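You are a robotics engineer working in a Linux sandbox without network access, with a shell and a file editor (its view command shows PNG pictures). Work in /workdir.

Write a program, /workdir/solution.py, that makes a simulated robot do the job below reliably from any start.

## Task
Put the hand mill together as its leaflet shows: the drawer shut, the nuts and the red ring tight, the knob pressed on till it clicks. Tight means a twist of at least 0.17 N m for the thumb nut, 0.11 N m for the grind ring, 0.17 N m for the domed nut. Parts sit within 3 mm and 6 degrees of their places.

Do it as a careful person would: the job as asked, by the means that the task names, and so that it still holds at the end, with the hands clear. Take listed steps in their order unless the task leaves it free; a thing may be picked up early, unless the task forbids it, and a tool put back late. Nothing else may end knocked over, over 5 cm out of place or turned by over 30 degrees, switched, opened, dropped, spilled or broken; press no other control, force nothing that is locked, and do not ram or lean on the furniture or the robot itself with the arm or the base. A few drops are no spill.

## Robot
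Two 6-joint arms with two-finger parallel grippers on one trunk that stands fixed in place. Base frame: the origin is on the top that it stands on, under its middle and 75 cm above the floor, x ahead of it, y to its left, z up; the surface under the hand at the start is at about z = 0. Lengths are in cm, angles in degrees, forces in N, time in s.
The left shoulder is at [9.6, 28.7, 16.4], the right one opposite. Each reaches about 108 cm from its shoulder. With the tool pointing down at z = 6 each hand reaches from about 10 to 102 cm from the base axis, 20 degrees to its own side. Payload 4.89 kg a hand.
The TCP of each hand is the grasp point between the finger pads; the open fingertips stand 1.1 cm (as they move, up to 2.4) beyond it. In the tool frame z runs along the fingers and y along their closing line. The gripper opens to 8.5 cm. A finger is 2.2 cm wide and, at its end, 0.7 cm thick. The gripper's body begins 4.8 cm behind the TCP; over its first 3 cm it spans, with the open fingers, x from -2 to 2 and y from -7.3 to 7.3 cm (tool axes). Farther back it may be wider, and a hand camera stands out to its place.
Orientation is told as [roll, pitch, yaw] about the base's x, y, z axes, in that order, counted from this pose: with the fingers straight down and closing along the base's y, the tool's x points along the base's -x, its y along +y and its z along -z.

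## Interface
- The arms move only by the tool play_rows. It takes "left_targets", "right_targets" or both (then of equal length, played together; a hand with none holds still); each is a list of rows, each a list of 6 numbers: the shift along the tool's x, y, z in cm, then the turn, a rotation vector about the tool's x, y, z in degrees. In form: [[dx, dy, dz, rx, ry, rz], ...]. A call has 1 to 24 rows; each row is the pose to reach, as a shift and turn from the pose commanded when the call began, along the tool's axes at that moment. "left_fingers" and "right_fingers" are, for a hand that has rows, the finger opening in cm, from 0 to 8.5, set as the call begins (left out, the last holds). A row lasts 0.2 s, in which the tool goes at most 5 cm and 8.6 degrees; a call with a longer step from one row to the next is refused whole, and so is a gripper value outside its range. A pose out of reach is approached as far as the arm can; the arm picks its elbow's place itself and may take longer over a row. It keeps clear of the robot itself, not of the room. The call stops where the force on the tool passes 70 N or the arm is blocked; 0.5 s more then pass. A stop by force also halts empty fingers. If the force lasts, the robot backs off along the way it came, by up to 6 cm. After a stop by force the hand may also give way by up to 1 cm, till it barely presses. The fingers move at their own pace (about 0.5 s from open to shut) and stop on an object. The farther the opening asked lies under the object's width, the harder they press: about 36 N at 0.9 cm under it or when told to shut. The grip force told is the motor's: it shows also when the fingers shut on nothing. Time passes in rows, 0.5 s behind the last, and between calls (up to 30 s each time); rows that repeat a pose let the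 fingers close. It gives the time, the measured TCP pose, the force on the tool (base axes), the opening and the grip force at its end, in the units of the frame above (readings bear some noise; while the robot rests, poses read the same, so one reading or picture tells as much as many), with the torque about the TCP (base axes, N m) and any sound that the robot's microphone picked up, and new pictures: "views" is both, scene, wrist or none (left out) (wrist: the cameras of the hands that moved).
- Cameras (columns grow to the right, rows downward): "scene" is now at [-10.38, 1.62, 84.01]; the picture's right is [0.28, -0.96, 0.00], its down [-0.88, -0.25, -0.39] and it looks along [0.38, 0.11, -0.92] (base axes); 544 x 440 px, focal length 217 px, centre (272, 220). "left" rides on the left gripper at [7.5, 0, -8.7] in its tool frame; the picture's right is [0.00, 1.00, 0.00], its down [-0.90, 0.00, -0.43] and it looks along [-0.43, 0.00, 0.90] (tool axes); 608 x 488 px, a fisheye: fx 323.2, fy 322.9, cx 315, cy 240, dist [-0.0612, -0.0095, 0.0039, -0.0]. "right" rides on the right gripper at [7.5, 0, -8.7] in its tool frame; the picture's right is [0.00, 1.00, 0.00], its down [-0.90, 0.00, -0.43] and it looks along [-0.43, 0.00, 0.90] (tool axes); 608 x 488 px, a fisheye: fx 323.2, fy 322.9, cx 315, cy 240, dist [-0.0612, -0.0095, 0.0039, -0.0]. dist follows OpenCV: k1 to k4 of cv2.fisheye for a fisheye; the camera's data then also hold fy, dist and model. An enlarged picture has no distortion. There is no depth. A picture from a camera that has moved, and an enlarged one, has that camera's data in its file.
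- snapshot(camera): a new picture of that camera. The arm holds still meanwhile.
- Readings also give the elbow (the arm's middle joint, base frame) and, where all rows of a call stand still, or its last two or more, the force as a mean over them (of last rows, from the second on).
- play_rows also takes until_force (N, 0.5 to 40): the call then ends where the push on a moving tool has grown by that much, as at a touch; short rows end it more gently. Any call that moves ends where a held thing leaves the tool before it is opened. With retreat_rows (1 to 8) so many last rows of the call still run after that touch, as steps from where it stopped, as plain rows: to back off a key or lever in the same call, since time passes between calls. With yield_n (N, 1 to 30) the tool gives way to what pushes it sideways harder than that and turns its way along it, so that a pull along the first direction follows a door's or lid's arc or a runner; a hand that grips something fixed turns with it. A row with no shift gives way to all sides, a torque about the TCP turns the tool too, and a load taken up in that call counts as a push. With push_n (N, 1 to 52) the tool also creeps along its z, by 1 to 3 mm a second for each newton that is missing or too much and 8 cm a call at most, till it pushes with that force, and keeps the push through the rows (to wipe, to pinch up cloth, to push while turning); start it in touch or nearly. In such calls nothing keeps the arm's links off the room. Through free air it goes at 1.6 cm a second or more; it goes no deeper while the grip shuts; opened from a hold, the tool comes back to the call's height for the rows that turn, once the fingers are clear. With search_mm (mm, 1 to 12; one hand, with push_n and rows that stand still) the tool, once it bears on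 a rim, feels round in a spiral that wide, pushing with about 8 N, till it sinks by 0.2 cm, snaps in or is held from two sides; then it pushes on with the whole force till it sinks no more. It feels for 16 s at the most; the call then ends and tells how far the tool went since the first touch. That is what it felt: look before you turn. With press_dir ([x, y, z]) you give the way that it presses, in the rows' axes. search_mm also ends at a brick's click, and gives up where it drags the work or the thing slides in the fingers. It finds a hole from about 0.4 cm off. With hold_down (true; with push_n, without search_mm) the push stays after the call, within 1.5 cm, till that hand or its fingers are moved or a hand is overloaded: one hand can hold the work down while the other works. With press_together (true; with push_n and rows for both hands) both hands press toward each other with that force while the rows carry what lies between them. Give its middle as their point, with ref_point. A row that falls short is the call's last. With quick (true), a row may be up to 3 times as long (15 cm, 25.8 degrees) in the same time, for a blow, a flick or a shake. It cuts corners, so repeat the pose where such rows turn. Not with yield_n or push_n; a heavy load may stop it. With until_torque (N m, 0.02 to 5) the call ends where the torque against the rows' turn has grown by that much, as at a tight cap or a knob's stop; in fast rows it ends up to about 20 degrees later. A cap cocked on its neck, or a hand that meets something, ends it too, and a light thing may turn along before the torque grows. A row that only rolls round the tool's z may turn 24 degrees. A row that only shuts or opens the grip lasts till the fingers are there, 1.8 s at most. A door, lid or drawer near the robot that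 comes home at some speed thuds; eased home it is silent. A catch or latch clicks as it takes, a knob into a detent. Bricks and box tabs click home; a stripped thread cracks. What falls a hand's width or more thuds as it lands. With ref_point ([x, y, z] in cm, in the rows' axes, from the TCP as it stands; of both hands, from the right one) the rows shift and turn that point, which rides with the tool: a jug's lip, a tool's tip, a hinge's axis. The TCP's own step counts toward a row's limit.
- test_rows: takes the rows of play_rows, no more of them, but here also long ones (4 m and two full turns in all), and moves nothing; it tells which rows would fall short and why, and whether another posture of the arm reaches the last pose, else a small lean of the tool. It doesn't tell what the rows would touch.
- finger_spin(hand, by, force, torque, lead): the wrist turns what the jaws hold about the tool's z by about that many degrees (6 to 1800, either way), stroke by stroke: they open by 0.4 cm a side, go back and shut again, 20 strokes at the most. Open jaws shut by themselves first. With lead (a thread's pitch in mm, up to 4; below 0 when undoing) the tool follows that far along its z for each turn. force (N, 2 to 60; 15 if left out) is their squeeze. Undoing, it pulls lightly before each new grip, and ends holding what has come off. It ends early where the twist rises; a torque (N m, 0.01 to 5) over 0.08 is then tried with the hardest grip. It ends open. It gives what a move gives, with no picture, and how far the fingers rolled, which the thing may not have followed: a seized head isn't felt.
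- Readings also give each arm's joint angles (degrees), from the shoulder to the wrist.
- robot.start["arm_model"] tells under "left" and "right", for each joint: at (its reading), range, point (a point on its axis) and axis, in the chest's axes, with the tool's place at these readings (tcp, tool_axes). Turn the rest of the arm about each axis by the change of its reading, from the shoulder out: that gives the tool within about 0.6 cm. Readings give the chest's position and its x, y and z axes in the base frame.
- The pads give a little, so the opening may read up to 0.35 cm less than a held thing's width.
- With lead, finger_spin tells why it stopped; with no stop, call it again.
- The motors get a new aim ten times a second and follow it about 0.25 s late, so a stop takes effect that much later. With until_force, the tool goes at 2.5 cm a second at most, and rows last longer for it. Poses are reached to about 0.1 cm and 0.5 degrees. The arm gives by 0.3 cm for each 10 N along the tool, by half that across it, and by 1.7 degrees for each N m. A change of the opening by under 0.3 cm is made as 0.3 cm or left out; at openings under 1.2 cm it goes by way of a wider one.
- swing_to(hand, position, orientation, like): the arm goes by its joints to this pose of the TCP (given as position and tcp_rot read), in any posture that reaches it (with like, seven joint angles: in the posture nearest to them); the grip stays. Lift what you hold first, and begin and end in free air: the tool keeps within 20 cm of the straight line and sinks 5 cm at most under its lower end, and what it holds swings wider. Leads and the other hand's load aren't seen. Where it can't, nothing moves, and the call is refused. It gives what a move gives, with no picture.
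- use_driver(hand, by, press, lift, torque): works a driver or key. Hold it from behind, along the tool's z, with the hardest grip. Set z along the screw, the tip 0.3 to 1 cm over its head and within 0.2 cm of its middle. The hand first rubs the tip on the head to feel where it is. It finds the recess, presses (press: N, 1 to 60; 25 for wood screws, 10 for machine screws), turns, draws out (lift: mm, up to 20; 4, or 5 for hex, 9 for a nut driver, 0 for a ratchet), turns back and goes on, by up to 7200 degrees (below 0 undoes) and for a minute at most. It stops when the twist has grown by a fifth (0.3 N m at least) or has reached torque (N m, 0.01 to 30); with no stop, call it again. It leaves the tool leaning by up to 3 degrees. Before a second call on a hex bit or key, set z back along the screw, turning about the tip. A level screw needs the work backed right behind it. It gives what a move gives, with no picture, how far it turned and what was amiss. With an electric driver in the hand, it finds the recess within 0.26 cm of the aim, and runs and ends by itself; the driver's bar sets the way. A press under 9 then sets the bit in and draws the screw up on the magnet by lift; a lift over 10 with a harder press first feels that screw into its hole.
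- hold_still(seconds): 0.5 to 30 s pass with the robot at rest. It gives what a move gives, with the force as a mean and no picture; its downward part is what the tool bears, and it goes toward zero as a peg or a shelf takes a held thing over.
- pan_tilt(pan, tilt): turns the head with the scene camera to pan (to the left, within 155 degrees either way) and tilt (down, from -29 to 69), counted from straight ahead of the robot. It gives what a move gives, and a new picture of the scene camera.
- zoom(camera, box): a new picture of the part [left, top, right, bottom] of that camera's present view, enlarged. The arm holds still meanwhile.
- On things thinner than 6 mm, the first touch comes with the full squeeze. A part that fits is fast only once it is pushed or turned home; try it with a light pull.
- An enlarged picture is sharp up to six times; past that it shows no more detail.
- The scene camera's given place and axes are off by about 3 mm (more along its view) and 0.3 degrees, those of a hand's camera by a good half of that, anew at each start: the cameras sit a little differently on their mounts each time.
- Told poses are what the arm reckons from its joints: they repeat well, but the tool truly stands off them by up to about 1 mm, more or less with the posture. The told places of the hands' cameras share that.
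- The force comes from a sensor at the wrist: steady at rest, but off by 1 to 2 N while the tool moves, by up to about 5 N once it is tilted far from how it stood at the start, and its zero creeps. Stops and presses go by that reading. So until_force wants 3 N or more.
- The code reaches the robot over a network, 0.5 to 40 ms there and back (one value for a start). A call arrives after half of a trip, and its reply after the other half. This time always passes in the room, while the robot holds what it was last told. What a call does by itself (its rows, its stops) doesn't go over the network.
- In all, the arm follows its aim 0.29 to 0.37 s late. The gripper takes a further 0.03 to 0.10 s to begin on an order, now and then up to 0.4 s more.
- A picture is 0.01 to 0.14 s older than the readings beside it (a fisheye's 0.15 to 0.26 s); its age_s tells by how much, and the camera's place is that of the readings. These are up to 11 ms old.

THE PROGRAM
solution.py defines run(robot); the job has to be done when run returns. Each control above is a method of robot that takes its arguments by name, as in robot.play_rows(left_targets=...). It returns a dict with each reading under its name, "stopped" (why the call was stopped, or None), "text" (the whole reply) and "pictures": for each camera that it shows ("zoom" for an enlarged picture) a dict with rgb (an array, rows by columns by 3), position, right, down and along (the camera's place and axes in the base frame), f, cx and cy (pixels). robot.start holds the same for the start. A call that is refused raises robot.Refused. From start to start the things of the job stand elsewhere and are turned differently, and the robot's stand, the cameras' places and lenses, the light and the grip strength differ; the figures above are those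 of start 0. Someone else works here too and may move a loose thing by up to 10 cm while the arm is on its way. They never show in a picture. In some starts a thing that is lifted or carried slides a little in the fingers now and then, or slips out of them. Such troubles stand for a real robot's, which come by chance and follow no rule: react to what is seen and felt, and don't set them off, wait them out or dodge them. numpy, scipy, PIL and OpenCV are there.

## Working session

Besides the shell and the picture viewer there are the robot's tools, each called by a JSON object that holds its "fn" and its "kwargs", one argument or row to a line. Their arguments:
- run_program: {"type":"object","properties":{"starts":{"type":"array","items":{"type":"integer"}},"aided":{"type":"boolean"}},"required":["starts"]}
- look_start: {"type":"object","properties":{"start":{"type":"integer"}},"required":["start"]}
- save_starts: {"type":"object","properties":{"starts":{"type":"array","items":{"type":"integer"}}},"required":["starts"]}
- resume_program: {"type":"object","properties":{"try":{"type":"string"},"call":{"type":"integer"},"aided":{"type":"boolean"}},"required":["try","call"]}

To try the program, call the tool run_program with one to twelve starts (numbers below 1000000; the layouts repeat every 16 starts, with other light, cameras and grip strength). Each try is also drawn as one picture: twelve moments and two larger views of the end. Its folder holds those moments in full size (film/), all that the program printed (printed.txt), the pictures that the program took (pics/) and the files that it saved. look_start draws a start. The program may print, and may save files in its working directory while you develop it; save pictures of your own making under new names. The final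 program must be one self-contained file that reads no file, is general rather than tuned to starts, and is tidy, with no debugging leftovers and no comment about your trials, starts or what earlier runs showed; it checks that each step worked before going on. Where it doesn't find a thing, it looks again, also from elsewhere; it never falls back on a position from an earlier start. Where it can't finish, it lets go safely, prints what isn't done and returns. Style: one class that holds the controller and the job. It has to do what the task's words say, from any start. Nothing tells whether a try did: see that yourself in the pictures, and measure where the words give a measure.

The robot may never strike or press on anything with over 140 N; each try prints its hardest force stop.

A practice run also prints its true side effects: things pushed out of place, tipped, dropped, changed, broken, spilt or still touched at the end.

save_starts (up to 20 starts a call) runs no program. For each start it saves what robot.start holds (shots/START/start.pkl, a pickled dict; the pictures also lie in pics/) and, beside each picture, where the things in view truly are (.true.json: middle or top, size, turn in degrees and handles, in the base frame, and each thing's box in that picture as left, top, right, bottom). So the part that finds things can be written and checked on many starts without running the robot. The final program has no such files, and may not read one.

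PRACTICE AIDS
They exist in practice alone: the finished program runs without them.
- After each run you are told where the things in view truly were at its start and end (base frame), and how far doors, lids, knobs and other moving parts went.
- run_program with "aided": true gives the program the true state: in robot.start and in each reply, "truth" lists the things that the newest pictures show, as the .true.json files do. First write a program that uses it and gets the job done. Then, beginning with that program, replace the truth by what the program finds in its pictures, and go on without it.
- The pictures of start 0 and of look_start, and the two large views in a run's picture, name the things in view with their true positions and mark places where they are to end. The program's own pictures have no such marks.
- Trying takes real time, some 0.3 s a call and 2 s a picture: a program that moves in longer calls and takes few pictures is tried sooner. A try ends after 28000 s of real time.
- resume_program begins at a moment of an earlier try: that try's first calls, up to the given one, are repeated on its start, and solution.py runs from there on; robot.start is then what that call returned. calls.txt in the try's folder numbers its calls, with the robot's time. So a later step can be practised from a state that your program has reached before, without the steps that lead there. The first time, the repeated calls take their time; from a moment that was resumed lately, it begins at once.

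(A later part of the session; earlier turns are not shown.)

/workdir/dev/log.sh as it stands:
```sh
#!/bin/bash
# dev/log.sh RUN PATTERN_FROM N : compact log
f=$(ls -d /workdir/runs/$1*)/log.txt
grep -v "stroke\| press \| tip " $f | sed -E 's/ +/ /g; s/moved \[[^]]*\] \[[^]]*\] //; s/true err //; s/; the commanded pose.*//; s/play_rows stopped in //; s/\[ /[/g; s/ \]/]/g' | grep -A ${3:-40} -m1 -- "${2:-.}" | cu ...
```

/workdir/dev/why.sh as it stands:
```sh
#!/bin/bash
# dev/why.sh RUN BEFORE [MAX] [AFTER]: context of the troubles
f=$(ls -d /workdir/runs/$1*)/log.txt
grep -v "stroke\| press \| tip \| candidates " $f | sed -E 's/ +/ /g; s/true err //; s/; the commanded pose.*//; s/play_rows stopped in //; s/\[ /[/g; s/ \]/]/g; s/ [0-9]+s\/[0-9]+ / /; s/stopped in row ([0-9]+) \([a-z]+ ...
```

{"fn": "run_program", "kwargs": {
  "starts": [112,113,114,115,116,117,120,123,124,126],
  "aided": true
}}

```text
start 112: the program ran to its end; ended at 3104 s after 1110 calls; force stops 0; side effects: none; picture: runs/052_start112/film.png
truly, at the start (base frame, cm): mill case middle [32.0, 9.6, 6.9], turned -90.0 degrees; grounds drawer middle [14.9, 19.7, 1.9], turned 104.0 degrees; mill spindle middle [40.3, -19.5, 6.8], turned -90.0 degrees; cone burr middle [47.2, 18.5, 0.9], turned -140.0 degrees; ring burr middle [37.9, 22.3, 0.9], turned 6.0 degrees; bean hopper middle [17.6, 33.6, 2.1], turned 178.0 degrees; bearing bridge middle [30.9, 36.1, 0.9], turned 14.0 degrees; mill spring middle [33.9, -5.8, 2.0], turned 103.0 degrees; spring collar middle [12.6, -14.9, 0.4], turned -154.0 degrees; mill crank middle [46.4, -14.7, 1.1], turned 82.0 degrees; thumb nut middle [43.5, 3.4, 0.7], turned 156.0 degrees; thumb nut middle [22.7, 0.6, 0.7],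 turned 12.0 degrees; grind ring middle [21.1, -12.1, 0.7], turned -67.0 degrees; domed nut middle [51.6, -1.8, 0.9], turned 15.0 degrees; crank knob middle [28.8, -26.1, 1.5], turned 108.0 degrees; dispenser tap leaflet middle [64.2, -50.0, 13.3], turned -90.0 degrees
truly, at the end (base frame, cm): mill case middle [32.2, 9.6, 6.9], turned -90.0 degrees; grounds drawer middle [31.0, 9.7, 2.9], turned -90.0 degrees; mill spindle middle [32.1, 9.6, 11.8], turned -63.0 degrees; cone burr middle [32.1, 9.6, 7.5], turned -111.0 degrees; ring burr middle [32.2, 9.6, 7.5], turned -5.0 degrees; bean hopper middle [32.3, 9.6, 9.7], turned 175.0 degrees; bearing bridge middle [32.1, 9.6, 12.7], turned 90.0 degrees; mill spring middle [33.9, -5.8, 2.0], turned 103.0 degrees; spring collar middle [12.6, -14.9, 0.4], turned -154.0 degrees; mill crank middle [46.4, -14.7, 1.1], turned 82.0 degrees; thumb nut middle [43.5, 3.4, 0.7], turned 156.0 degrees; thumb nut middle [33.9, 9.7, 9.9], turned 84.0 degrees; grind ring middle [21.1, -12.1, 0.7], turned -67.0 degrees; domed nut middle [51.6, -1.8, 0.9], turned 15.0 degrees; crank knob middle [28.8, -26.1, 1.5], turned 108.0 degrees
truly, parts that move: pizza box lid flap turns from 90 (shut) to 0 (open) degrees: 0 at the start, 0 to 0 on the way, 0 at the end
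trying again: the hopper was missed
trying again: the right hand did not arrive: dropped on purpose
trying again: the first nut is nowhere to be seen
trying again: the first nut is nowhere to be seen
trying again: the first nut is nowhere to be seen
trying again: the first nut is nowhere to be seen
trying again: the first nut is nowhere to be seen
trying again: the first nut is nowhere to be seen
Stopped because the first nut is nowhere to be seen. Not done: screw the first nut tight; screw the second nut

start 113: the program ran to its end; ended at 3751 s after 1219 calls; force stops 0; side effects: none; picture: runs/052_start113/film.png
truly, at the start (base frame, cm): mill case middle [32.4, 13.8, 6.9], turned -85.0 degrees; grounds drawer middle [21.6, 30.5, 1.9], turned 150.0 degrees; mill spindle middle [38.4, -15.1, 6.8], turned -89.0 degrees; cone burr middle [51.1, 17.5, 0.9], turned -118.0 degrees; ring burr middle [43.6, 27.3, 0.9], turned -126.0 degrees; bean hopper middle [27.8, 48.3, 2.1], turned 74.0 degrees; bearing bridge middle [50.7, 47.8, 0.9], turned 161.0 degrees; mill spring middle [32.8, -26.7, 0.6], turned -32.0 degrees; spring collar middle [37.1, -28.7, 0.4], turned -89.0 degrees; mill crank middle [48.9, -18.7, 1.1], turned -111.0 degrees; thumb nut middle [40.9, -1.6, 2.1], turned -121.0 degrees; thumb nut middle [27.7, -7.8, 2.1], turned 16.0 degrees; grind ring middle [22.1, -12.6, 0.7], turned -175.0 degrees; domed nut middle [49.6, 6.5, 0.9], turned 43.0 degrees; crank knob middle [41.9, -24.1, 1.5], turned -176.0 degrees; hand mill leaflet middle [64.2, 18.0, 13.3], turned -90.0 degrees
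truly, at the end (base frame, cm): mill case middle [32.7, 13.9, 6.9], turned -85.0 degrees; grounds drawer middle [31.5, 13.7, 2.9], turned -85.0 degrees; mill spindle middle [32.8, 13.8, 11.8], turned -38.0 degrees; cone burr middle [41.7, 13.5, 1.2], turned 172.0 degrees; ring burr middle [43.6, 27.3, 0.9], turned -126.0 degrees; bean hopper middle [27.8, 48.3, 2.1], turned 74.0 degrees; bearing bridge middle [50.7, 47.8, 0.9], turned 161.0 degrees; mill spring middle [32.8, -26.7, 0.6], turned -32.0 degrees; spring collar middle [37.1, -28.7, 0.4], turned -89.0 degrees; mill crank middle [48.9, -18.7, 1.1], turned -111.0 degrees; thumb nut middle [40.9, -1.6, 2.1], turned -121.0 degrees; thumb nut middle [27.7, -7.8, 2.1], turned 16.0 degrees; grind ring middle [22.1, -12.6, 0.7], turned -175.0 degrees; domed nut middle [49.6, 6.5, 0.9], turned 43.0 degrees; crank knob middle [41.9, -24.1, 1.5], turned -176.0 degrees; dispenser tap leaflet middle [64.2, -45.0, 13.3], turned -90.0 degrees
truly, parts that move: pizza box lid flap turns from 90 (shut) to 0 (open) degrees: 0 at the start, 0 to 0 on the way, 0 at the end; pizza box right lid wing turns from 90 (shut) to 0 (open) degrees: 0 at the start, 0 to 0 on the way, 0 at the end
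trying again: the left camera could not be checked on the case
trying again: the left camera could not be checked on the case
trying again: the left hand did not arrive: dropped on purpose
trying again: the spindle is nowhere to be seen
trying again: the spindle is nowhere to be seen
trying again: the right hand did not arrive: dropped on purpose
trying again: the spindle is nowhere to be seen
trying again: the cone has slipped
trying again: the cone has slipped
trying again: the cone is nowhere to be seen
trying again: the cone is nowhere to be seen
trying again: the cone is nowhere to be seen
trying again: the right hand did not arrive: dropped on purpose
trying again: the cone is not where it was
Stopped because the cone is not where it was. Not done: put the cone in; put the burr in; put the hopper in; p

start 114: the program ran to its end; ended at 2171 s after 904 calls; force stops 0; side effects: none; picture: runs/052_start114/film.png
truly, at the start (base frame, cm): mill case middle [26.7, 14.5, 6.9], turned 97.0 degrees; grounds drawer middle [42.7, 14.1, 1.9], turned 103.0 degrees; mill spindle middle [42.8, -14.8, 6.8], turned -93.0 degrees; cone burr middle [40.3, 31.6, 0.9], turned 156.0 degrees; ring burr middle [39.5, 42.2, 0.9], turned -154.0 degrees; bean hopper middle [22.4, 48.8, 2.1], turned 51.0 degrees; bearing bridge middle [32.0, 33.2, 0.9], turned -89.0 degrees; mill spring middle [21.6, -2.0, 0.6], turned 30.0 degrees; spring collar middle [23.9, -23.0, 0.4], turned -23.0 degrees; mill crank middle [38.1, -24.8, 1.1], turned 45.0 degrees; thumb nut middle [50.9, -3.1, 0.7], turned -159.0 degrees; thumb nut middle [45.4, -21.0, 0.7], turned 7.0 degrees; grind ring middle [21.1, 26.7, 0.7], turned -76.0 degrees; domed nut middle [19.1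, 2.4, 0.9], turned 80.0 degrees; crank knob middle [36.8, -3.2, 2.9], turned 59.0 degrees; mill parts board middle [37.6, -6.6, 1.1], turned -93.0 degrees
truly, at the end (base frame, cm): mill case middle [25.8, 14.3, 6.9], turned 90.0 degrees; grounds drawer middle [27.1, 14.4, 2.9], turned 90.0 degrees; mill spindle middle [25.8, 14.3, 11.8], turned 0.0 degrees; cone burr middle [25.9, 14.3, 7.5], turned -103.0 degrees; ring burr middle [25.9, 14.3, 7.5], turned -100.0 degrees; bean hopper middle [25.9, 14.4, 9.7], turned -6.0 degrees; bearing bridge middle [25.8, 14.3, 12.7], turned -91.0 degrees; mill spring middle [25.9, 14.3, 14.7], turned 47.0 degrees; spring collar middle [25.8, 14.3, 15.7], turned -102.0 degrees; mill crank middle [25.8, 18.0, 17.2], turned 89.0 degrees; thumb nut middle [25.9, 19.6, 13.3], turned -133.0 degrees; thumb nut middle [25.8, 9.0, 13.3], turned 44.0 degrees; grind ring middle [25.8, 14.3, 13.4], turned -179.0 degrees; domed nut middle [25.8, 14.3, 17.9], turned 128.0 degrees; crank knob middle [25.9, 21.9, 18.4], turned 107.0 degrees; dispenser tap leaflet middle [64.2, -45.0, 13.3], turned -90.0 degrees
truly, parts that move: pizza box lid flap turns from 90 (shut) to 0 (open) degrees: 0 at the start, 0 to 0 on the way, 0 at the end
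trying again: the drawer does not shut
trying again: the right hand did not arrive: dropped on purpose
trying again: the left hand did not arrive: dropped on purpose
trying again: the right hand did not arrive: dropped on purpose
trying again: the first nut was missed
trying again: the right hand did not arrive: dropped on purpose
trying again: the left hand did not arrive: dropped on purpose
The hand mill is put together.

start 115: the program ran to its end; ended at 1618 s after 683 calls; force stops 0; side effects: none; picture: runs/052_start115/film.png
truly, at the start (base frame, cm): mill case middle [39.4, 17.4, 6.9], turned 149.0 degrees; grounds drawer middle [18.6, 25.0, 1.9], turned 123.0 degrees; mill spindle middle [37.3, -23.8, 6.8], turned -92.0 degrees; cone burr middle [20.7, 7.8, 0.9], turned 108.0 degrees; ring burr middle [36.9, 42.8, 0.9], turned -115.0 degrees; bean hopper middle [27.6, 43.2, 2.1], turned -159.0 degrees; bearing bridge middle [49.2, 40.4, 0.9], turned 93.0 degrees; mill spring middle [21.5, 15.3, 0.6], turned 159.0 degrees; spring collar middle [21.4, -11.4, 0.4], turned 167.0 degrees; mill crank middle [48.8, -4.8, 1.1], turned 48.0 degrees; thumb nut middle [25.8, -27.6, 0.7], turned -168.0 degrees; thumb nut middle [22.8, -0.9, 0.7], turned 7.0 degrees; grind ring middle [32.2, -10.4, 2.1], turned -176.0 degrees; domed nut middle [39.8, -18.6, 2.3], turned -167.0 degrees; crank knob middle [30.1, 4.6, 1.5], turned -160.0 degrees; hand mill leaflet middle [64.1, 19.9, 13.3], turned -89.0 degrees
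truly, at the end (base frame, cm): mill case middle [39.3, 17.2, 6.9], turned 146.0 degrees; grounds drawer middle [39.9, 18.2, 2.9], turned 146.0 degrees; mill spindle middle [39.3, 17.2, 11.8], turned -123.0 degrees; cone burr middle [39.3, 17.2, 7.5], turned 180.0 degrees; ring burr middle [39.2, 17.2, 7.5], turned -57.0 degrees; bean hopper middle [39.2, 17.3, 9.7], turned 163.0 degrees; bearing bridge middle [39.4, 17.1, 12.7], turned 147.0 degrees; mill spring middle [39.3, 17.2, 14.7], turned 134.0 degrees; spring collar middle [39.3, 17.2, 15.7], turned 134.0 degrees; mill crank middle [36.2, 19.2, 17.2], turned 146.0 degrees; thumb nut middle [34.9, 20.1, 13.3], turned -90.0 degrees; thumb nut middle [43.7, 14.2, 13.3], turned -19.0 degrees; grind ring middle [39.4, 17.1, 13.4], turned 142.0 degrees; domed nut middle [39.3, 17.2, 17.9], turned -177.0 degrees; crank knob middle [33.0, 21.4, 18.3], turned 161.0 degrees; hand mill leaflet middle [64.1, 19.9, 13.3], turned -89.0 degrees
truly, parts that move: pizza box lid flap turns from 90 (shut) to 0 (open) degrees: 0 at the start, 0 to 0 on the way, 0 at the end
trying again: the left hand did not arrive: dropped on purpose
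trying again: the hopper is not where it was
The hand mill is put together.

start 116: the program ran to its end; ended at 3343 s after 1253 calls; force stops 0; side effects: none; picture: runs/052_start116/film.png
truly, at the start (base frame, cm): mill case middle [44.3, 16.2, 6.9], turned -72.0 degrees; grounds drawer middle [23.8, 20.6, 1.9], turned 132.0 degrees; mill spindle middle [40.3, -14.5, 6.8], turned -90.0 degrees; cone burr middle [31.4, 5.8, 0.9], turned 167.0 degrees; ring burr middle [41.1, 29.0, 0.9], turned 159.0 degrees; bean hopper middle [30.5, 34.8, 2.1], turned 6.0 degrees; bearing bridge middle [41.2, 48.6, 0.9], turned -99.0 degrees; mill spring middle [50.1, 3.3, 0.6], turned -138.0 degrees; spring collar middle [22.2, -12.5, 0.4], turned 97.0 degrees; mill crank middle [45.9, -21.8, 1.1], turned -145.0 degrees; thumb nut middle [23.8, 5.0, 0.7], turned 103.0 degrees; thumb nut middle [46.3, -9.9, 0.7], turned 38.0 degrees; grind ring middle [19.6, -1.5, 0.7], turned -110.0 degrees; domed nut middle [38.5, 0.6, 2.3], turned -47.0 degrees; crank knob middle [23.2, -0.8, 1.3], turned 160.0 degrees; hand mill leaflet middle [63.8, 17.5, 13.3], turned -91.0 degrees
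truly, at the end (base frame, cm): mill case middle [44.6, 16.2, 6.9], turned -74.0 degrees; grounds drawer middle [43.4, 15.8, 2.9], turned -73.0 degrees; mill spindle middle [44.6, 16.2, 11.8], turned -74.0 degrees; cone burr middle [44.6, 16.2, 7.5], turned -49.0 degrees; ring burr middle [44.6, 16.1, 7.5], turned 98.0 degrees; bean hopper middle [44.6, 16.1, 9.7], turned -9.0 degrees; bearing bridge middle [44.6, 16.2, 12.7], turned 106.0 degrees; mill spring middle [47.3, 11.8, 7.8], turned -133.0 degrees; spring collar middle [22.2, -12.5, 0.4], turned 97.0 degrees; mill crank middle [45.9, -21.8, 1.1], turned -145.0 degrees; thumb nut middle [46.1, 11.1, 13.3], turned 114.0 degrees; thumb nut middle [43.1, 21.2, 13.3], turned 25.0 degrees; grind ring middle [44.6, 16.2, 13.4], turned -103.0 degrees; domed nut middle [38.5, 0.6, 2.3], turned -47.0 degrees; crank knob middle [23.2, -0.8, 1.3], turned 160.0 degrees; dispenser tap leaflet middle [64.2, -45.0, 13.3], turned -90.0 degrees
truly, parts that move: pizza box lid flap turns from 90 (shut) to 0 (open) degrees: 0 at the start, 0 to 0 on the way, 0 at the end; pizza box right lid wing turns from 90 (shut) to 0 (open) degrees: 0 at the start, 0 to 0 on the way, 0 at the end; pizza box lid turns from 90 (shut) to 0 (open) degrees: 0 at the start, 0 to 0 on the way, 0 at the end
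trying again: the left hand did not arrive: dropped on purpose
trying again: the left hand did not arrive: dropped on purpose
trying again: the burr is nowhere to be seen
trying again: the left hand did not arrive: dropped on purpose
trying again: there is no way to take the spring
trying again: the spring is nowhere to be seen
trying again: the spring was met too early
trying again: the spring is nowhere to be seen
trying again: the left hand has no clear way
trying again: the left hand has no clear way
Stopped because the left hand has no clear way. Not done: put the spring on; put the collar on; put the crank
trying again: the left hand has no clear way
trying again: the left hand has no clear way
trying again: the left hand has no clear way

start 117: the program ran to its end; ended at 3141 s after 1188 calls; force stops 0; side effects: none; picture: runs/052_start117/film.png
truly, at the start (base frame, cm): mill case middle [35.1, 12.7, 6.9], turned 23.0 degrees; grounds drawer middle [6.9, 21.2, 1.9], turned -166.0 degrees; mill spindle middle [40.3, -19.5, 6.8], turned -90.0 degrees; cone burr middle [32.1, 28.5, 0.9], turned -162.0 degrees; ring burr middle [48.8, 17.1, 0.9], turned 29.0 degrees; bean hopper middle [42.6, 43.1, 2.1], turned 85.0 degrees; bearing bridge middle [41.7, 32.0, 0.9], turned 162.0 degrees; mill spring middle [14.6, 6.5, 0.6], turned -156.0 degrees; spring collar middle [46.7, -2.7, 0.4], turned -52.0 degrees; mill crank middle [36.5, -29.3, 1.1], turned 176.0 degrees; thumb nut middle [21.3, 11.4, 0.7], turned 6.0 degrees; thumb nut middle [37.3, -9.1, 2.1], turned -175.0 degrees; grind ring middle [48.5, 2.5, 0.7], turned 177.0 degrees; domed nut middle [33.4, -24.6, 0.9], turned -23.0 degrees; crank knob middle [47.9, -10.3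, 1.5], turned 123.0 degrees; hand mill leaflet middle [64.2, 13.0, 13.3], turned -90.0 degrees
truly, at the end (base frame, cm): mill case middle [32.0, 17.0, 6.9], turned 53.0 degrees; grounds drawer middle [33.0, 16.3, 2.9], turned 53.0 degrees; mill spindle middle [32.0, 17.0, 11.8], turned -41.0 degrees; cone burr middle [32.0, 17.0, 7.5], turned 118.0 degrees; ring burr middle [32.0, 17.1, 7.5], turned 56.0 degrees; bean hopper middle [32.0, 17.1, 9.7], turned 51.0 degrees; bearing bridge middle [32.0, 17.1, 12.7], turned -127.0 degrees; mill spring middle [14.6, 6.5, 0.6], turned -156.0 degrees; spring collar middle [46.7, -2.7, 0.4], turned -52.0 degrees; mill crank middle [36.5, -29.3, 1.1], turned 176.0 degrees; thumb nut middle [31.4, 18.2, 9.7], turned 21.0 degrees; thumb nut middle [37.3, -9.1, 2.1], turned -175.0 degrees; grind ring middle [48.5, 2.5, 0.7], turned 177.0 degrees; domed nut middle [33.4, -24.6, 0.9], turned -23.0 degrees; crank knob middle [47.9, -10.3, 1.5], turned 123.0 degrees
truly, parts that move: pizza box lid flap turns from 90 (shut) to 0 (open) degrees: 0 at the start, 0 to 0 on the way, 0 at the end
trying again: the left hand did not arrive: dropped on purpose
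trying again: the left hand did not arrive: dropped on purpose
trying again: the left hand did not arrive: dropped on purpose
trying again: the right hand did not arrive: dropped on purpose
trying again: the first nut is nowhere to be seen
trying again: the first nut is nowhere to be seen
trying again: the first nut is nowhere to be seen
trying again: the first nut is nowhere to be seen
trying again: the first nut is nowhere to be seen
trying again: the first nut is nowhere to be seen
Stopped because the first nut is nowhere to be seen. Not done: screw the first nut tight; screw the second nut

start 120: the program ran to its end; ended at 3543 s after 1369 calls; force stops 0; side effects: none; picture: runs/052_start120/film.png
truly, at the start (base frame, cm): mill case middle [35.4, 8.8, 6.9], turned 70.0 degrees; grounds drawer middle [19.3, 28.0, 1.9], turned 148.0 degrees; mill spindle middle [40.4, -22.7, 6.8], turned -94.0 degrees; cone burr middle [44.4, -25.8, 1.5], turned -144.0 degrees; ring burr middle [38.8, 29.1, 0.9], turned -43.0 degrees; bean hopper middle [32.3, 38.6, 2.1], turned 91.0 degrees; bearing bridge middle [33.9, 47.9, 0.9], turned 179.0 degrees; mill spring middle [17.6, -4.5, 0.6], turned -144.0 degrees; spring collar middle [47.8, -1.8, 0.4], turned 101.0 degrees; mill crank middle [19.5, 4.2, 1.1], turned 135.0 degrees; thumb nut middle [30.3, -28.6, 0.7], turned -158.0 degrees; thumb nut middle [47.8, 8.8, 0.7], turned 82.0 degrees; grind ring middle [45.6, 24.3, 0.7], turned -3.0 degrees; domed nut middle [30.4, -16.4, 2.3], turned 61.0 degrees; crank knob middle [25.4, -17.9, 1.5], turned 43.0 degrees; hand mill leaflet middle [64.3, 6.8, 13.3], turned -90.0 degrees
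truly, at the end (base frame, cm): mill case middle [33.4, 10.0, 6.9], turned 95.0 degrees; grounds drawer middle [34.7, 10.0, 2.9], turned 95.0 degrees; mill spindle middle [30.5, 10.6, 11.5], turned -83.0 degrees; cone burr middle [33.1, 10.0, 8.2], turned -63.0 degrees; ring burr middle [33.4, 10.0, 7.5], turned 13.0 degrees; bean hopper middle [33.3, 10.0, 9.7], turned 35.0 degrees; bearing bridge middle [33.5, 9.9, 12.7], turned 95.0 degrees; mill spring middle [17.6, -4.5, 0.6], turned -144.0 degrees; spring collar middle [47.8, -1.8, 0.4], turned 101.0 degrees; mill crank middle [19.5, 4.2, 1.1], turned 135.0 degrees; thumb nut middle [33.8, 11.3, 9.8], turned 147.0 degrees; thumb nut middle [47.8, 8.8, 0.7], turned 82.0 degrees; grind ring middle [45.6, 24.3, 0.7], turned -3.0 degrees; domed nut middle [30.4, -16.4, 2.3], turned 61.0 degrees; crank knob middle [25.4, -17.9, 1.5], turned 43.0 degrees
truly, parts that move: pizza box lid flap turns from 90 (shut) to 0 (open) degrees: 0 at the start, 0 to 0 on the way, 0 at the end
trying again: the left hand did not arrive: None
trying again: the right hand did not arrive: stopped in row 20 (right hand): the held thing left the tool; the
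trying again: the left hand did not arrive: dropped on purpose
trying again: the bridge does not go onto its place
trying again: the left hand did not arrive: dropped on purpose
trying again: the first nut is nowhere to be seen
trying again: the first nut is nowhere to be seen
trying again: the first nut is nowhere to be seen
trying again: the first nut is nowhere to be seen
trying again: the first nut is nowhere to be seen
trying again: the first nut is nowhere to be seen
Stopped because the first nut is nowhere to be seen. Not done: screw the first nut tight; screw the second nut

start 123: the program ran to its end; ended at 2894 s after 999 calls; force stops 0; side effects: none; picture: runs/052_start123/film.png
truly, at the start (base frame, cm): mill case middle [14.4, 8.7, 6.9], turned 12.0 degrees; grounds drawer middle [-0.4, 14.5, 1.9], turned -175.0 degrees; mill spindle middle [30.3, -19.5, 6.8], turned -90.0 degrees; cone burr middle [26.1, 3.4, 0.9], turned -115.0 degrees; ring burr middle [30.1, 23.6, 0.9], turned 4.0 degrees; bean hopper middle [29.8, 13.8, 2.1], turned -119.0 degrees; bearing bridge middle [28.8, 33.7, 0.9], turned -22.0 degrees; mill spring middle [24.1, -29.5, 0.6], turned -132.0 degrees; spring collar middle [17.6, -11.2, 1.8], turned -64.0 degrees; mill crank middle [11.0, -13.2, 1.1], turned -107.0 degrees; thumb nut middle [42.0, -0.4, 0.7], turned 99.0 degrees; thumb nut middle [25.6, -17.8, 2.1], turned 8.0 degrees; grind ring middle [38.5, -11.7, 0.7], turned 27.0 degrees; domed nut middle [11.1, -4.2, 0.9], turned -149.0 degrees; crank knob middle [32.0, -25.5, 1.5], turned -156.0 degrees; hand mill leaflet middle [54.4, 9.4, 13.3], turned -90.0 degrees
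truly, at the end (base frame, cm): mill case middle [34.4, 12.5, 6.9], turned -92.0 degrees; grounds drawer middle [33.2, 12.4, 2.9], turned -92.0 degrees; mill spindle middle [34.4, 12.5, 11.8], turned -52.0 degrees; cone burr middle [34.4, 12.4, 7.5], turned 171.0 degrees; ring burr middle [44.5, 14.6, 2.1], turned -38.0 degrees; bean hopper middle [36.6, 26.6, 2.1], turned -103.0 degrees; bearing bridge middle [28.8, 33.7, 0.9], turned -22.0 degrees; mill spring middle [24.1, -29.5, 0.6], turned -132.0 degrees; spring collar middle [17.6, -11.2, 1.8], turned -64.0 degrees; mill crank middle [11.0, -13.2, 1.1], turned -107.0 degrees; thumb nut middle [42.0, -0.4, 0.7], turned 99.0 degrees; thumb nut middle [25.6, -17.8, 2.1], turned 8.0 degrees; grind ring middle [38.5, -11.7, 0.7], turned 27.0 degrees; domed nut middle [11.1, -4.2, 0.9], turned -149.0 degrees; crank knob middle [32.0, -25.5, 1.5], turned -156.0 degrees; mill parts board middle [24.8, -11.5, 1.1], turned -90.0 degrees
truly, parts that move: pizza box lid flap turns from 90 (shut) to 0 (open) degrees: 0 at the start, 0 to 0 on the way, 0 at the end; pizza box right lid wing turns from 90 (shut) to 0 (open) degrees: 0 at the start, 0 to 0 on the way, 0 at the end
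trying again: the right hand did not arrive: dropped on purpose
trying again: the cone has slipped
trying again: the left hand did not arrive: dropped on purpose
trying again: the burr is nowhere to be seen
trying again: the burr is nowhere to be seen
trying again: the burr is nowhere to be seen
trying again: the burr is nowhere to be seen
trying again: the left hand has no clear way
trying again: the left hand has no clear way
Stopped because the left hand has no clear way. Not done: put the burr in; put the hopper in; put the bridge i
trying again: the left hand has no clear way
trying again: the left hand has no clear way
trying again: the left hand has no clear way
trying again: the left hand has no clear way
trying again: the left hand has no clear way
trying again: the left hand has no clear way
trying again: the left hand has no clear way

start 124: the program ran to its end; ended at 1733 s after 788 calls; force stops 0; side effects: none; picture: runs/052_start124/film.png
truly, at the start (base frame, cm): mill case middle [21.1, 30.3, 6.9], turned 144.0 degrees; grounds drawer middle [26.0, 51.2, 1.9], turned 108.0 degrees; mill spindle middle [40.3, 0.5, 6.8], turned -90.0 degrees; cone burr middle [48.0, 41.1, 0.9], turned 31.0 degrees; ring burr middle [46.6, 53.1, 0.9], turned -75.0 degrees; bean hopper middle [11.1, 61.5, 2.1], turned -113.0 degrees; bearing bridge middle [39.9, 61.2, 0.9], turned 174.0 degrees; mill spring middle [38.9, 25.6, 0.6], turned -156.0 degrees; spring collar middle [41.9, 39.8, 0.4], turned -175.0 degrees; mill crank middle [47.7, 21.9, 1.1], turned -71.0 degrees; thumb nut middle [32.0, 14.6, 2.1], turned 31.0 degrees; thumb nut middle [21.0, 1.3, 0.7], turned -41.0 degrees; grind ring middle [45.4, -3.8, 0.7], turned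 -21.0 degrees; domed nut middle [31.7, -3.3, 1.1], turned 169.0 degrees; crank knob middle [24.9, -4.2, 1.5], turned -83.0 degrees; hand mill leaflet middle [64.1, 33.9, 13.3], turned -90.0 degrees
truly, at the end (base frame, cm): mill case middle [33.2, 29.1, 6.9], turned 171.0 degrees; grounds drawer middle [33.5, 30.3, 2.9], turned 171.0 degrees; mill spindle middle [33.2, 29.1, 11.8], turned -99.0 degrees; cone burr middle [33.2, 29.1, 7.5], turned -66.0 degrees; ring burr middle [33.1, 29.1, 7.5], turned -140.0 degrees; bean hopper middle [33.2, 29.1, 9.7], turned -141.0 degrees; bearing bridge middle [33.3, 29.1, 12.7], turned 171.0 degrees; mill spring middle [33.2, 29.1, 14.7], turned -139.0 degrees; spring collar middle [33.2, 29.1, 15.7], turned 160.0 degrees; mill crank middle [29.6, 29.7, 17.2], turned 171.0 degrees; thumb nut middle [38.4, 28.3, 13.3], turned 33.0 degrees; thumb nut middle [28.0, 30.0, 13.3], turned -48.0 degrees; grind ring middle [33.3, 29.1, 13.4], turned 78.0 degrees; domed nut middle [33.2, 29.1, 17.9], turned -122.0 degrees; crank knob middle [25.7, 30.2, 18.4], turned -37.0 degrees; dispenser tap leaflet middle [64.2, -30.0, 13.3], turned -90.0 degrees
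truly, parts that move: pizza box lid flap turns from 90 (shut) to 0 (open) degrees: 0 at the start, 0 to 0 on the way, 0 at the end
trying again: the left hand did not arrive: dropped on purpose
trying again: the left hand did not arrive: dropped on purpose
trying again: the left hand did not arrive: dropped on purpose
The hand mill is put together.

start 126: the program ran to its end; ended at 2666 s after 1092 calls; force stops 0; side effects: none; picture: runs/052_start126/film.png
truly, at the start (base frame, cm): mill case middle [38.6, 22.3, 6.9], turned -174.0 degrees; grounds drawer middle [21.9, 17.6, 1.9], turned -56.0 degrees; mill spindle middle [40.3, -14.5, 6.8], turned -90.0 degrees; cone burr middle [39.6, -5.9, 2.3], turned 29.0 degrees; ring burr middle [24.1, 36.1, 0.9], turned 147.0 degrees; bean hopper middle [26.5, 45.1, 2.1], turned 175.0 degrees; bearing bridge middle [50.6, 49.9, 0.9], turned 64.0 degrees; mill spring middle [53.9, -11.6, 0.6], turned -70.0 degrees; spring collar middle [48.4, 4.1, 0.4], turned 132.0 degrees; mill crank middle [24.9, -16.1, 1.1], turned 111.0 degrees; thumb nut middle [41.8, 5.7, 1.1], turned 0.0 degrees; thumb nut middle [32.3, -19.8, 0.7], turned -60.0 degrees; grind ring middle [19.9, -4.2, 0.7], turned -19.0 degrees; domed nut middle [21.9, -6.7, 0.9], turned 142.0 degrees; crank knob middle [45.4, -20.8, 1.5], turned -40.0 degrees; pizza box lid flap middle [38.5, 63.5, 0.2], turned to 0.0 degrees (shut 90.0, open 0.0)
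truly, at the end (base frame, cm): mill case middle [39.1, 22.1, 6.9], turned -177.0 degrees; grounds drawer middle [39.1, 23.3, 2.9], turned -177.0 degrees; mill spindle middle [39.1, 22.1, 11.8], turned -176.0 degrees; cone burr middle [39.1, 22.1, 7.5], turned 53.0 degrees; ring burr middle [39.0, 22.1, 7.5], turned 77.0 degrees; bean hopper middle [39.0, 22.1, 9.7], turned -22.0 degrees; bearing bridge middle [39.2, 22.1, 12.7], turned 3.0 degrees; mill spring middle [39.1, 22.1, 14.7], turned -38.0 degrees; spring collar middle [39.1, 22.1, 15.7], turned -89.0 degrees; mill crank middle [35.4, 21.8, 17.2], turned -176.0 degrees; thumb nut middle [44.4, 22.4, 13.3], turned -51.0 degrees; thumb nut middle [33.8, 21.8, 13.3], turned -152.0 degrees; grind ring middle [39.2, 22.1, 13.4], turned -22.0 degrees; domed nut middle [39.1, 22.1, 17.9], turned 138.0 degrees; crank knob middle [31.6, 21.6, 18.3], turned 30.0 degrees; dispenser tap leaflet middle [64.2, -45.0, 13.3], turned -90.0 degrees
truly, parts that move: pizza box lid flap turns from 90 (shut) to 0 (open) degrees: 0 at the start, 0 to 0 on the way, 0 at the end
trying again: the right hand did not arrive: dropped on purpose
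trying again: the left hand did not arrive: dropped on purpose
trying again: the hopper is not where it was
trying again: the left hand did not arrive: dropped on purpose
trying again: the left hand did not arrive: dropped on purpose
trying again: the left hand did not arrive: dropped on purpose
trying again: the left hand did not arrive: dropped on purpose
trying again: the dome has slipped
The hand mill is put together.
```

```bash
cd /workdir; dev/why.sh 052_start113 5 2 0 180; echo; dev/why.sh 052_start114 12 1 5 180
```

```text
#5 wide case [32.28 13.61 0.01 y-86.5 t0.0] share 0.00 moved [0. 0. 0.] [-0. -0. -0.] | [0.12 0.19 0.03] yaw -85 tilt 0
#5 wide board [32.61 -7.18 -0.00 y-89.5 t0.0] share 0.00 moved [0. 0. 0.] [-0. 0. -0.] 
#5 wide leaflet [61.71 17.96 13.21 y0.4 t60.0] share 0.00 moved [0. 0. 0.] [0. -0. -0.] 
#15 quarters [0.56 0.52 0.29 0.25]
#15 calibrated case [32.74 13.82 -0.10 y-85.3 t0.0] share 0.29 moved [0.46 0.22 -0.1] [-0.01 -0.01 1.18] | [-0.33 -0.03 0.14] yaw -85 tilt 0
trying again: the left camera could not be checked on the case
#23 wide case [32.27 13.60 0.01 y-86.4 t0.0] share 0.00 moved [0. 0. 0.] [-0. -0. 0.] | [0.13 0.2 0.03] yaw -85 tilt 0
#23 wide board [32.61 -7.18 -0.00 y-89.5 t0.0] share 0.00 moved [0. 0. 0.] [-0. -0. -0.] 
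#23 wide leaflet [61.71 17.96 13.21 y0.4 t60.0] share 0.00 moved [0. 0. 0.] [0. -0. -0.] 
#33 quarters [0.53 0.48 0.33 0.28]
#33 calibrated case [32.62 13.80 -0.05 y-85.4 t0.0] share 0.33 moved [0.35 0.21 -0.06] [-0.01 -0.01 1.09] | [-0.22 -0.01 0.09] yaw -85 tilt 0
trying again: the left camera could not be checked on the case

#144 drawer in [35.31, 11.24, 6.41] [-0.1, -0.3, 6.2] F [-0.4, -0.6, -0.1] T [0.04, 0.03, 0.05] o 0.4 32.1 touch4
#145 mill case [26.67 14.53 -0.05 y96.5 t0.0] share 0.87 moved [0.07 -0.01 -0.05] [-0. 0.01 0.01] | [0.03 -0.03 0.09] yaw 97 tilt 0
#147 STEP 4 shut the drawer
#150 mill case [26.65 14.44 -0.04 y96.5 t0.0] share 0.69 moved [-0.02 -0.09 0.] [-0. -0. -0.01] | [0.05 0.06 0.08] yaw 97 tilt 0
#151 drawer gap drawer [31.00 14.94 0.94 y96.5 t0.0] share 0.16 moved [-1.09 -0.21 -0.31] [0.01 0.25 0.28] | [2.61 0.46 -0.23] yaw 97 tilt 12
#154 pushed [39.28, 15.92, 4.7] [0.1, -19.9, -173.5] F [-1.5, -1.0, 1.5] T [0.19, -0.08, -0.02] o 0.0 29.1 touch10
#157 mill case [26.18 14.39 -0.03 y96.6 t0.0] share 0.61 moved [-0.46 -0.05 0.02] [0. 0. 0.09] | [0.12 0.01 0.07] yaw 97 tilt 0
#158 drawer gap drawer [31.13 14.96 0.95 y96.6 t0.0] share 0.32 moved [4.67 0.54 -0.] [-0. 0. 0.] | [1.27 0.23 -0.04] yaw 96 tilt 13
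#161 pushed [38.6, 15.8, 4.76] [-0.3, -19.7, -173.4] F [-1.4, -1.0, 2.8] T [0.12, -0.09, -0.02] o 0.0 26.1 touch9
#164 mill case [25.77 14.36 -0.04 y96.5 t0.0] share 0.61 moved [-0.41 -0.03 -0.01] [-0. 0. -0.09] | [0.13 0.04 0.08] yaw 97 tilt 0
#165 drawer gap drawer [31.32 14.99 0.94 y96.5 t0.0] share 0.67 moved [5.27 0.6 -0.] [0. -0. -0.] | [0.09 0.11 0.07] yaw 96 tilt 0
#168 pushed [34.42, 15.3, 4.52] [0.1, -19.7, -173.5] F [2.7, -0.5, -0.8] T [0.18, -0.14, -0.04] o 0.0 25.8
trying again: the drawer does not shut
#175 mill case [25.55 14.31 -0.01 y96.3 t0.0] share 0.64 moved [-0.22 -0.05 0.03] [0. -0. -0.23] | [0.05 -0.01 0.05] yaw 96 tilt 0
#176 drawer gap drawer [25.83 14.34 0.97 y96.3 t0.0] share 0.26 moved [-0. -0. 0.] [-0. 0. 0.] | [0.08 0.06 0.04] yaw 96 tilt 0
#176 STEP 5 put the spindle in
#176 plan spindle right lean 0 cost 0.0 [42.80 -14.84 10.89 y-92.7 t180.0] [25.55 14.31 15.90 y-53.7 t180.0]
#178 last look spindle [42.68 -14.83 0.39 y-17.7 t0.1] share 0.76 moved [-0.12 0.01 0.] [-0.04 0.05 0.] | [0.11 0.03 0.01] yaw -93 tilt 0
```

```bash
cd /workdir && dev/why.sh 052_start120 6 4 0 190
```

```text
#161 in hand case [35.26 8.53 2.59 y70.2 t1.0] share 0.50 moved [0. -0.14 0.05] [0.87 0.19 0.42] | [0.08 0.06 -0.05] yaw 70 tilt 1
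#164 lowered case 0.08 [34.51, 4.87, 11.5] [1.1, -0.2, 25.5] F [0.1, -0.9, -5.3] T [-0.13, -0.16, -0.03] o 1.2 21.6
#168 mill case [32.40 9.76 -0.00 y113.7 t0.0] share 0.77 moved [0.17 0.01 -0.08] [-0.21 -0.08 -1.42] | [0. 0.04 0.04] yaw 113 tilt 0
#168 STEP 3 put the drawer in
#168 plan drawer left lean 30 [24.36 27.94 5.16 y-121.7 t150.0] [42.15 9.31 6.38 y-156.3 t150.0]
 NOTE 170 left hand out of reach, approached as far as the arm can: row 14 (row 14: the arm would meet the robot's body; short by 1.5 cm and 2.0 degrees)
trying again: the left hand did not arrive: None
--
#221 sits spindle [32.20 9.61 5.50 y113.6 t0.1] share 0.77 moved [-0. -0.05 0.1] [0.13 0.02 0.] | [0.1 0.1 -0.1] yaw -51 tilt 0
#221 STEP 6 put the cone in
#221 shift cone right 0 [45.54 -25.90 2.91 y175.5 t142.4] [30.65 23.70 2.69 y-120.0 t180.0]
#223 last look cone [43.89 -25.76 0.78 y85.5 t37.6] share 0.69 moved [-0.01 0.02 0.] [0. -0. -0.] | [-0.04 -0. 0.01] yaw -144 tilt 38
#228 in hand cone [43.88 -25.81 7.27 y-4.4 t37.5] share 0.66 moved [0.06 0.02 -0.] [0.01 -0.01 -0.] | [-0.03 0.05 0.02] yaw -144 tilt 39
 STOP 229 row 20 (right hand): the held thing left the tool
trying again: the right hand did not arrive: stopped in row 20 (right hand): the held thing left the tool
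--
#280 STEP 7 put the burr in
#280 plan burr left lean 30 cost 1.525 [39.38 28.81 3.12 y149.0 t150.0] [32.84 9.92 9.78 y-156.4 t150.0]
#283 last look burr [38.83 29.14 0.03 y179.0 t0.0] share 0.90 moved [-0. 0. 0.01] [-0. -0. 0.] | [-0.03 -0.04 -0.03] yaw -43 tilt 0
#288 in hand burr [38.81 29.20 6.55 y-31.3 t0.0] share 0.90 moved [0.09 -0.02 -0.02] [-0.01 0. 0.] | [-0.01 -0.1 -0.05] yaw -43 tilt 0
#289 DROP burr 9 12 [40.58 16.07 17.11 y13.8 t1.8]
 NOTE 290 heard: thud
trying again: the left hand did not arrive: dropped on purpose
--
#439 lowered bridge 4.68 [32.64, 8.8, 19.43] [-0.2, 10.7, -66.7] F [-1.1, -0.4, 0.2] T [0.12, -0.13, -0.02] o 2.4 21.7
 STOP 440 row 2 (left hand): it sank and bears again, or is held from two sides
#440 felt [32.87, 9.05, 18.74] [0.0, 11.1, -66.2] F [-1.5, -0.4, 1.1] T [0.2, -0.12, -0.01] o 2.4 21.8 the left tool went since the first touch: [0.21, 0.25, -0.67] stopped in row 2 (left ha
#442 lowered bridge 4.01 [32.88, 9.05, 18.75] [0.0, 11.1, -66.2] F [-1.4, -0.5, 0.3] T [0.18, -0.12, 0.0] o 2.4 21.4
#444 lowered bridge 4.01 [32.9, 9.06, 18.75] [0.0, 11.1, -66.2] F [-1.5, -0.4, 0.5] T [0.17, -0.14, -0.01] o 2.4 21.6
#446 lowered bridge 4.01 [32.91, 9.06, 18.75] [0.0, 11.1, -66.2] F [-1.5, -0.7, 0.3] T [0.21, -0.13, -0.01] o 2.4 21.6
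trying again: the bridge does not go onto its place
```

```bash
cd /workdir && python dev/dbg.py 052_start113 "calibrated" >/dev/null 2>&1; cat dev/dbg.py; dev/log.sh 052_start120 "STEP 9" 60 200 | grep -v "lowered\|STOP" | head -32
```

```text
"""python dev/dbg.py run pattern... : contact sheet of the debug pictures"""
import sys,glob,cv2,os; sys.path.insert(0,'/workdir/dev')
from sheet import sheet
run=glob.glob('/workdir/runs/'+sys.argv[1]+'*')[0]
fs=sorted({f for p in sys.argv[2:] or [''] for f in glob.glob(f'{run}/dbg/*{p}*.jpg')})
n=len(fs); cols=min(n,3 if n<7 else 4 if n<13 else 6)
sheet([cv2.imread(f)[:,:,::-1] for f in fs],[os.path.basename(f)[:-4] for f in fs],'/workdir/pics/a.png',cols=cols,w=min(480,1500//cols),ratio=1); print(n)
#362 935s/1146 STEP 9 put the bridge in
#362 935s/1147 plan bridge left lean 0 cost 1.1 [33.86 47.96 2.73 y179.2 t180.0] [32.33 9.73 14.50 y113.8 t180.0]
#364 939s/1149 last look bridge [33.91 47.97 0.07 y179.3 t0.0] share 0.81 | [-0.01 -0.07 -0.07] yaw 179 tilt 0
#369 947s/1153 in hand bridge [34.01 47.98 6.57 y-0.6 t0.6] share 0.35 | [-6.02 0.02 0.03] yaw 179 tilt 0
#371 951s/1157 mill case [32.29 9.71 -0.01 y113.8 t0.0] share 0.73 | [0.01 -0.01 0.05] yaw 113 tilt 0
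#372 951s/1158 in hand bridge [36.07 1.47 23.13 y-66.1 t0.2] share 0.35 | [-2.46 5.43 -0.03] yaw 113 tilt 0
#381 964s/1168 felt [32.35, 9.81, 20.74] [0.1, -0.2, -66.3] F [-1.4, -0.4, 7.8] T [0.03, -0.19, 0.04] o 2.4 21.8
#388 979s/1183 felt [32.56, 9.24, 15.69] [0.3, 8.5, -65.6] F [-0.8, -1.3, 0.0] T [0.12, -0.13, 0.0] o 2.4 21.4 the left tool went since the first touch: [0.23, -0.48, -1.51] stopped in row 2 (left han
#397 989s/1196 mill case [32.29 9.71 -0.00 y113.9 t0.0] share 0.75 | [0.01 -0.01 0.04] yaw 113 tilt 0
#398 989s/1197 in hand bridge [35.66 1.96 22.91 y-66.5 t10.9] share 0.36 | [-2.09 4.68 -0.99] yaw 113 tilt 16
#407 1003s/1208 felt [32.72, 8.73, 20.68] [0.1, 10.3, -66.4] F [-1.4, -0.7, 7.1] T [0.18, -0.16, -0.03] o 2.4 22.2
#414 1027s/1231 felt [32.97, 8.82, 19.43] [0.3, 10.7, -66.1] F [-1.5, -0.4, 7.9] T [0.26, -0.07, 0.02] o 2.4 21.0 the left tool went since the first touch: [0.24, 0.02, -0.05]
#423 1036s/1239 mill case [32.28 9.70 -0.01 y113.9 t0.0] share 0.71 | [0.02 0. 0.05] yaw 113 tilt 0
#424 1036s/1240 in hand bridge [35.83 1.43 20.22 y-66.4 t0.3] share 0.33 | [-2.13 4.76 -0.02] yaw 113 tilt 5
#433 1052s/1252 felt [32.67, 8.77, 19.51] [-0.1, 10.8, -66.7] F [-1.4, -0.8, 7.6] T [0.25, -0.17, -0.01] o 2.4 21.9
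#440 1066s/1264 felt [32.87, 9.05, 18.74] [0.0, 11.1, -66.2] F [-1.5, -0.4, 1.1] T [0.2, -0.12, -0.01] o 2.4 21.8 the left tool went since the first touch: [0.21, 0.25, -0.67] stopped in row 2 (left h
trying again: the bridge does not go onto its place
#463 1104s/1292 candidates bridge [28.72 48.07 0.01 y179.2 t0.0] 0.62 [21.71 48.65 0.00 y-8.7 t0.0] 0.18 [35.84 48.85 -0.00 y-167.3 t0.0] 0.14
#463 1104s/1335 tumbled bridge [28.73 48.05 0.04 y179.3 t0.3] 0.9341579056427096 | [-0.03 -0.05 -0.04] yaw 179 tilt 0
#468 1132s/1356 judge bridge 2 l [28.74 48.12 0.04 y179.1 t0.0] score 1.17 lead 0.70 colour 0.55 | [-0.04 -0.12 -0.04] yaw 179 tilt 0
#468 1132s/1360 plan bridge left lean 0 cost 1.3900000000000001 [31.64 48.08 2.70 y179.1 t180.0] [33.45 7.05 14.45 y113.9 t180.0]
#470 1138s/1362 last look bridge [28.74 48.07 0.05 y179.0 t0.0] share 0.84 | [-0.04 -0.07 -0.05] yaw 179 tilt 0
#475 1145s/1366 in hand bridge [28.68 48.09 6.52 y-0.5 t0.3] share 0.83 | [0.02 -0.08 -0.02] yaw 179 tilt 0
#477 1150s/1370 mill case [32.26 9.69 -0.01 y113.9 t0.0] share 0.87 | [0.04 0.01 0.05] yaw 113 tilt 0
#478 1150s/1371 in hand bridge [35.88 1.44 23.24 y-66.4 t0.4] share 0.82 | [0.02 -0.05 -0.04] yaw 113 tilt 0
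#488 1169s/1387 felt [33.49, 7.0, 15.55] [0.0, 0.2, -66.4] F [-1.4, 0.3, 7.8] T [0.27, -0.05, -0.02] o 2.4 21.2
```

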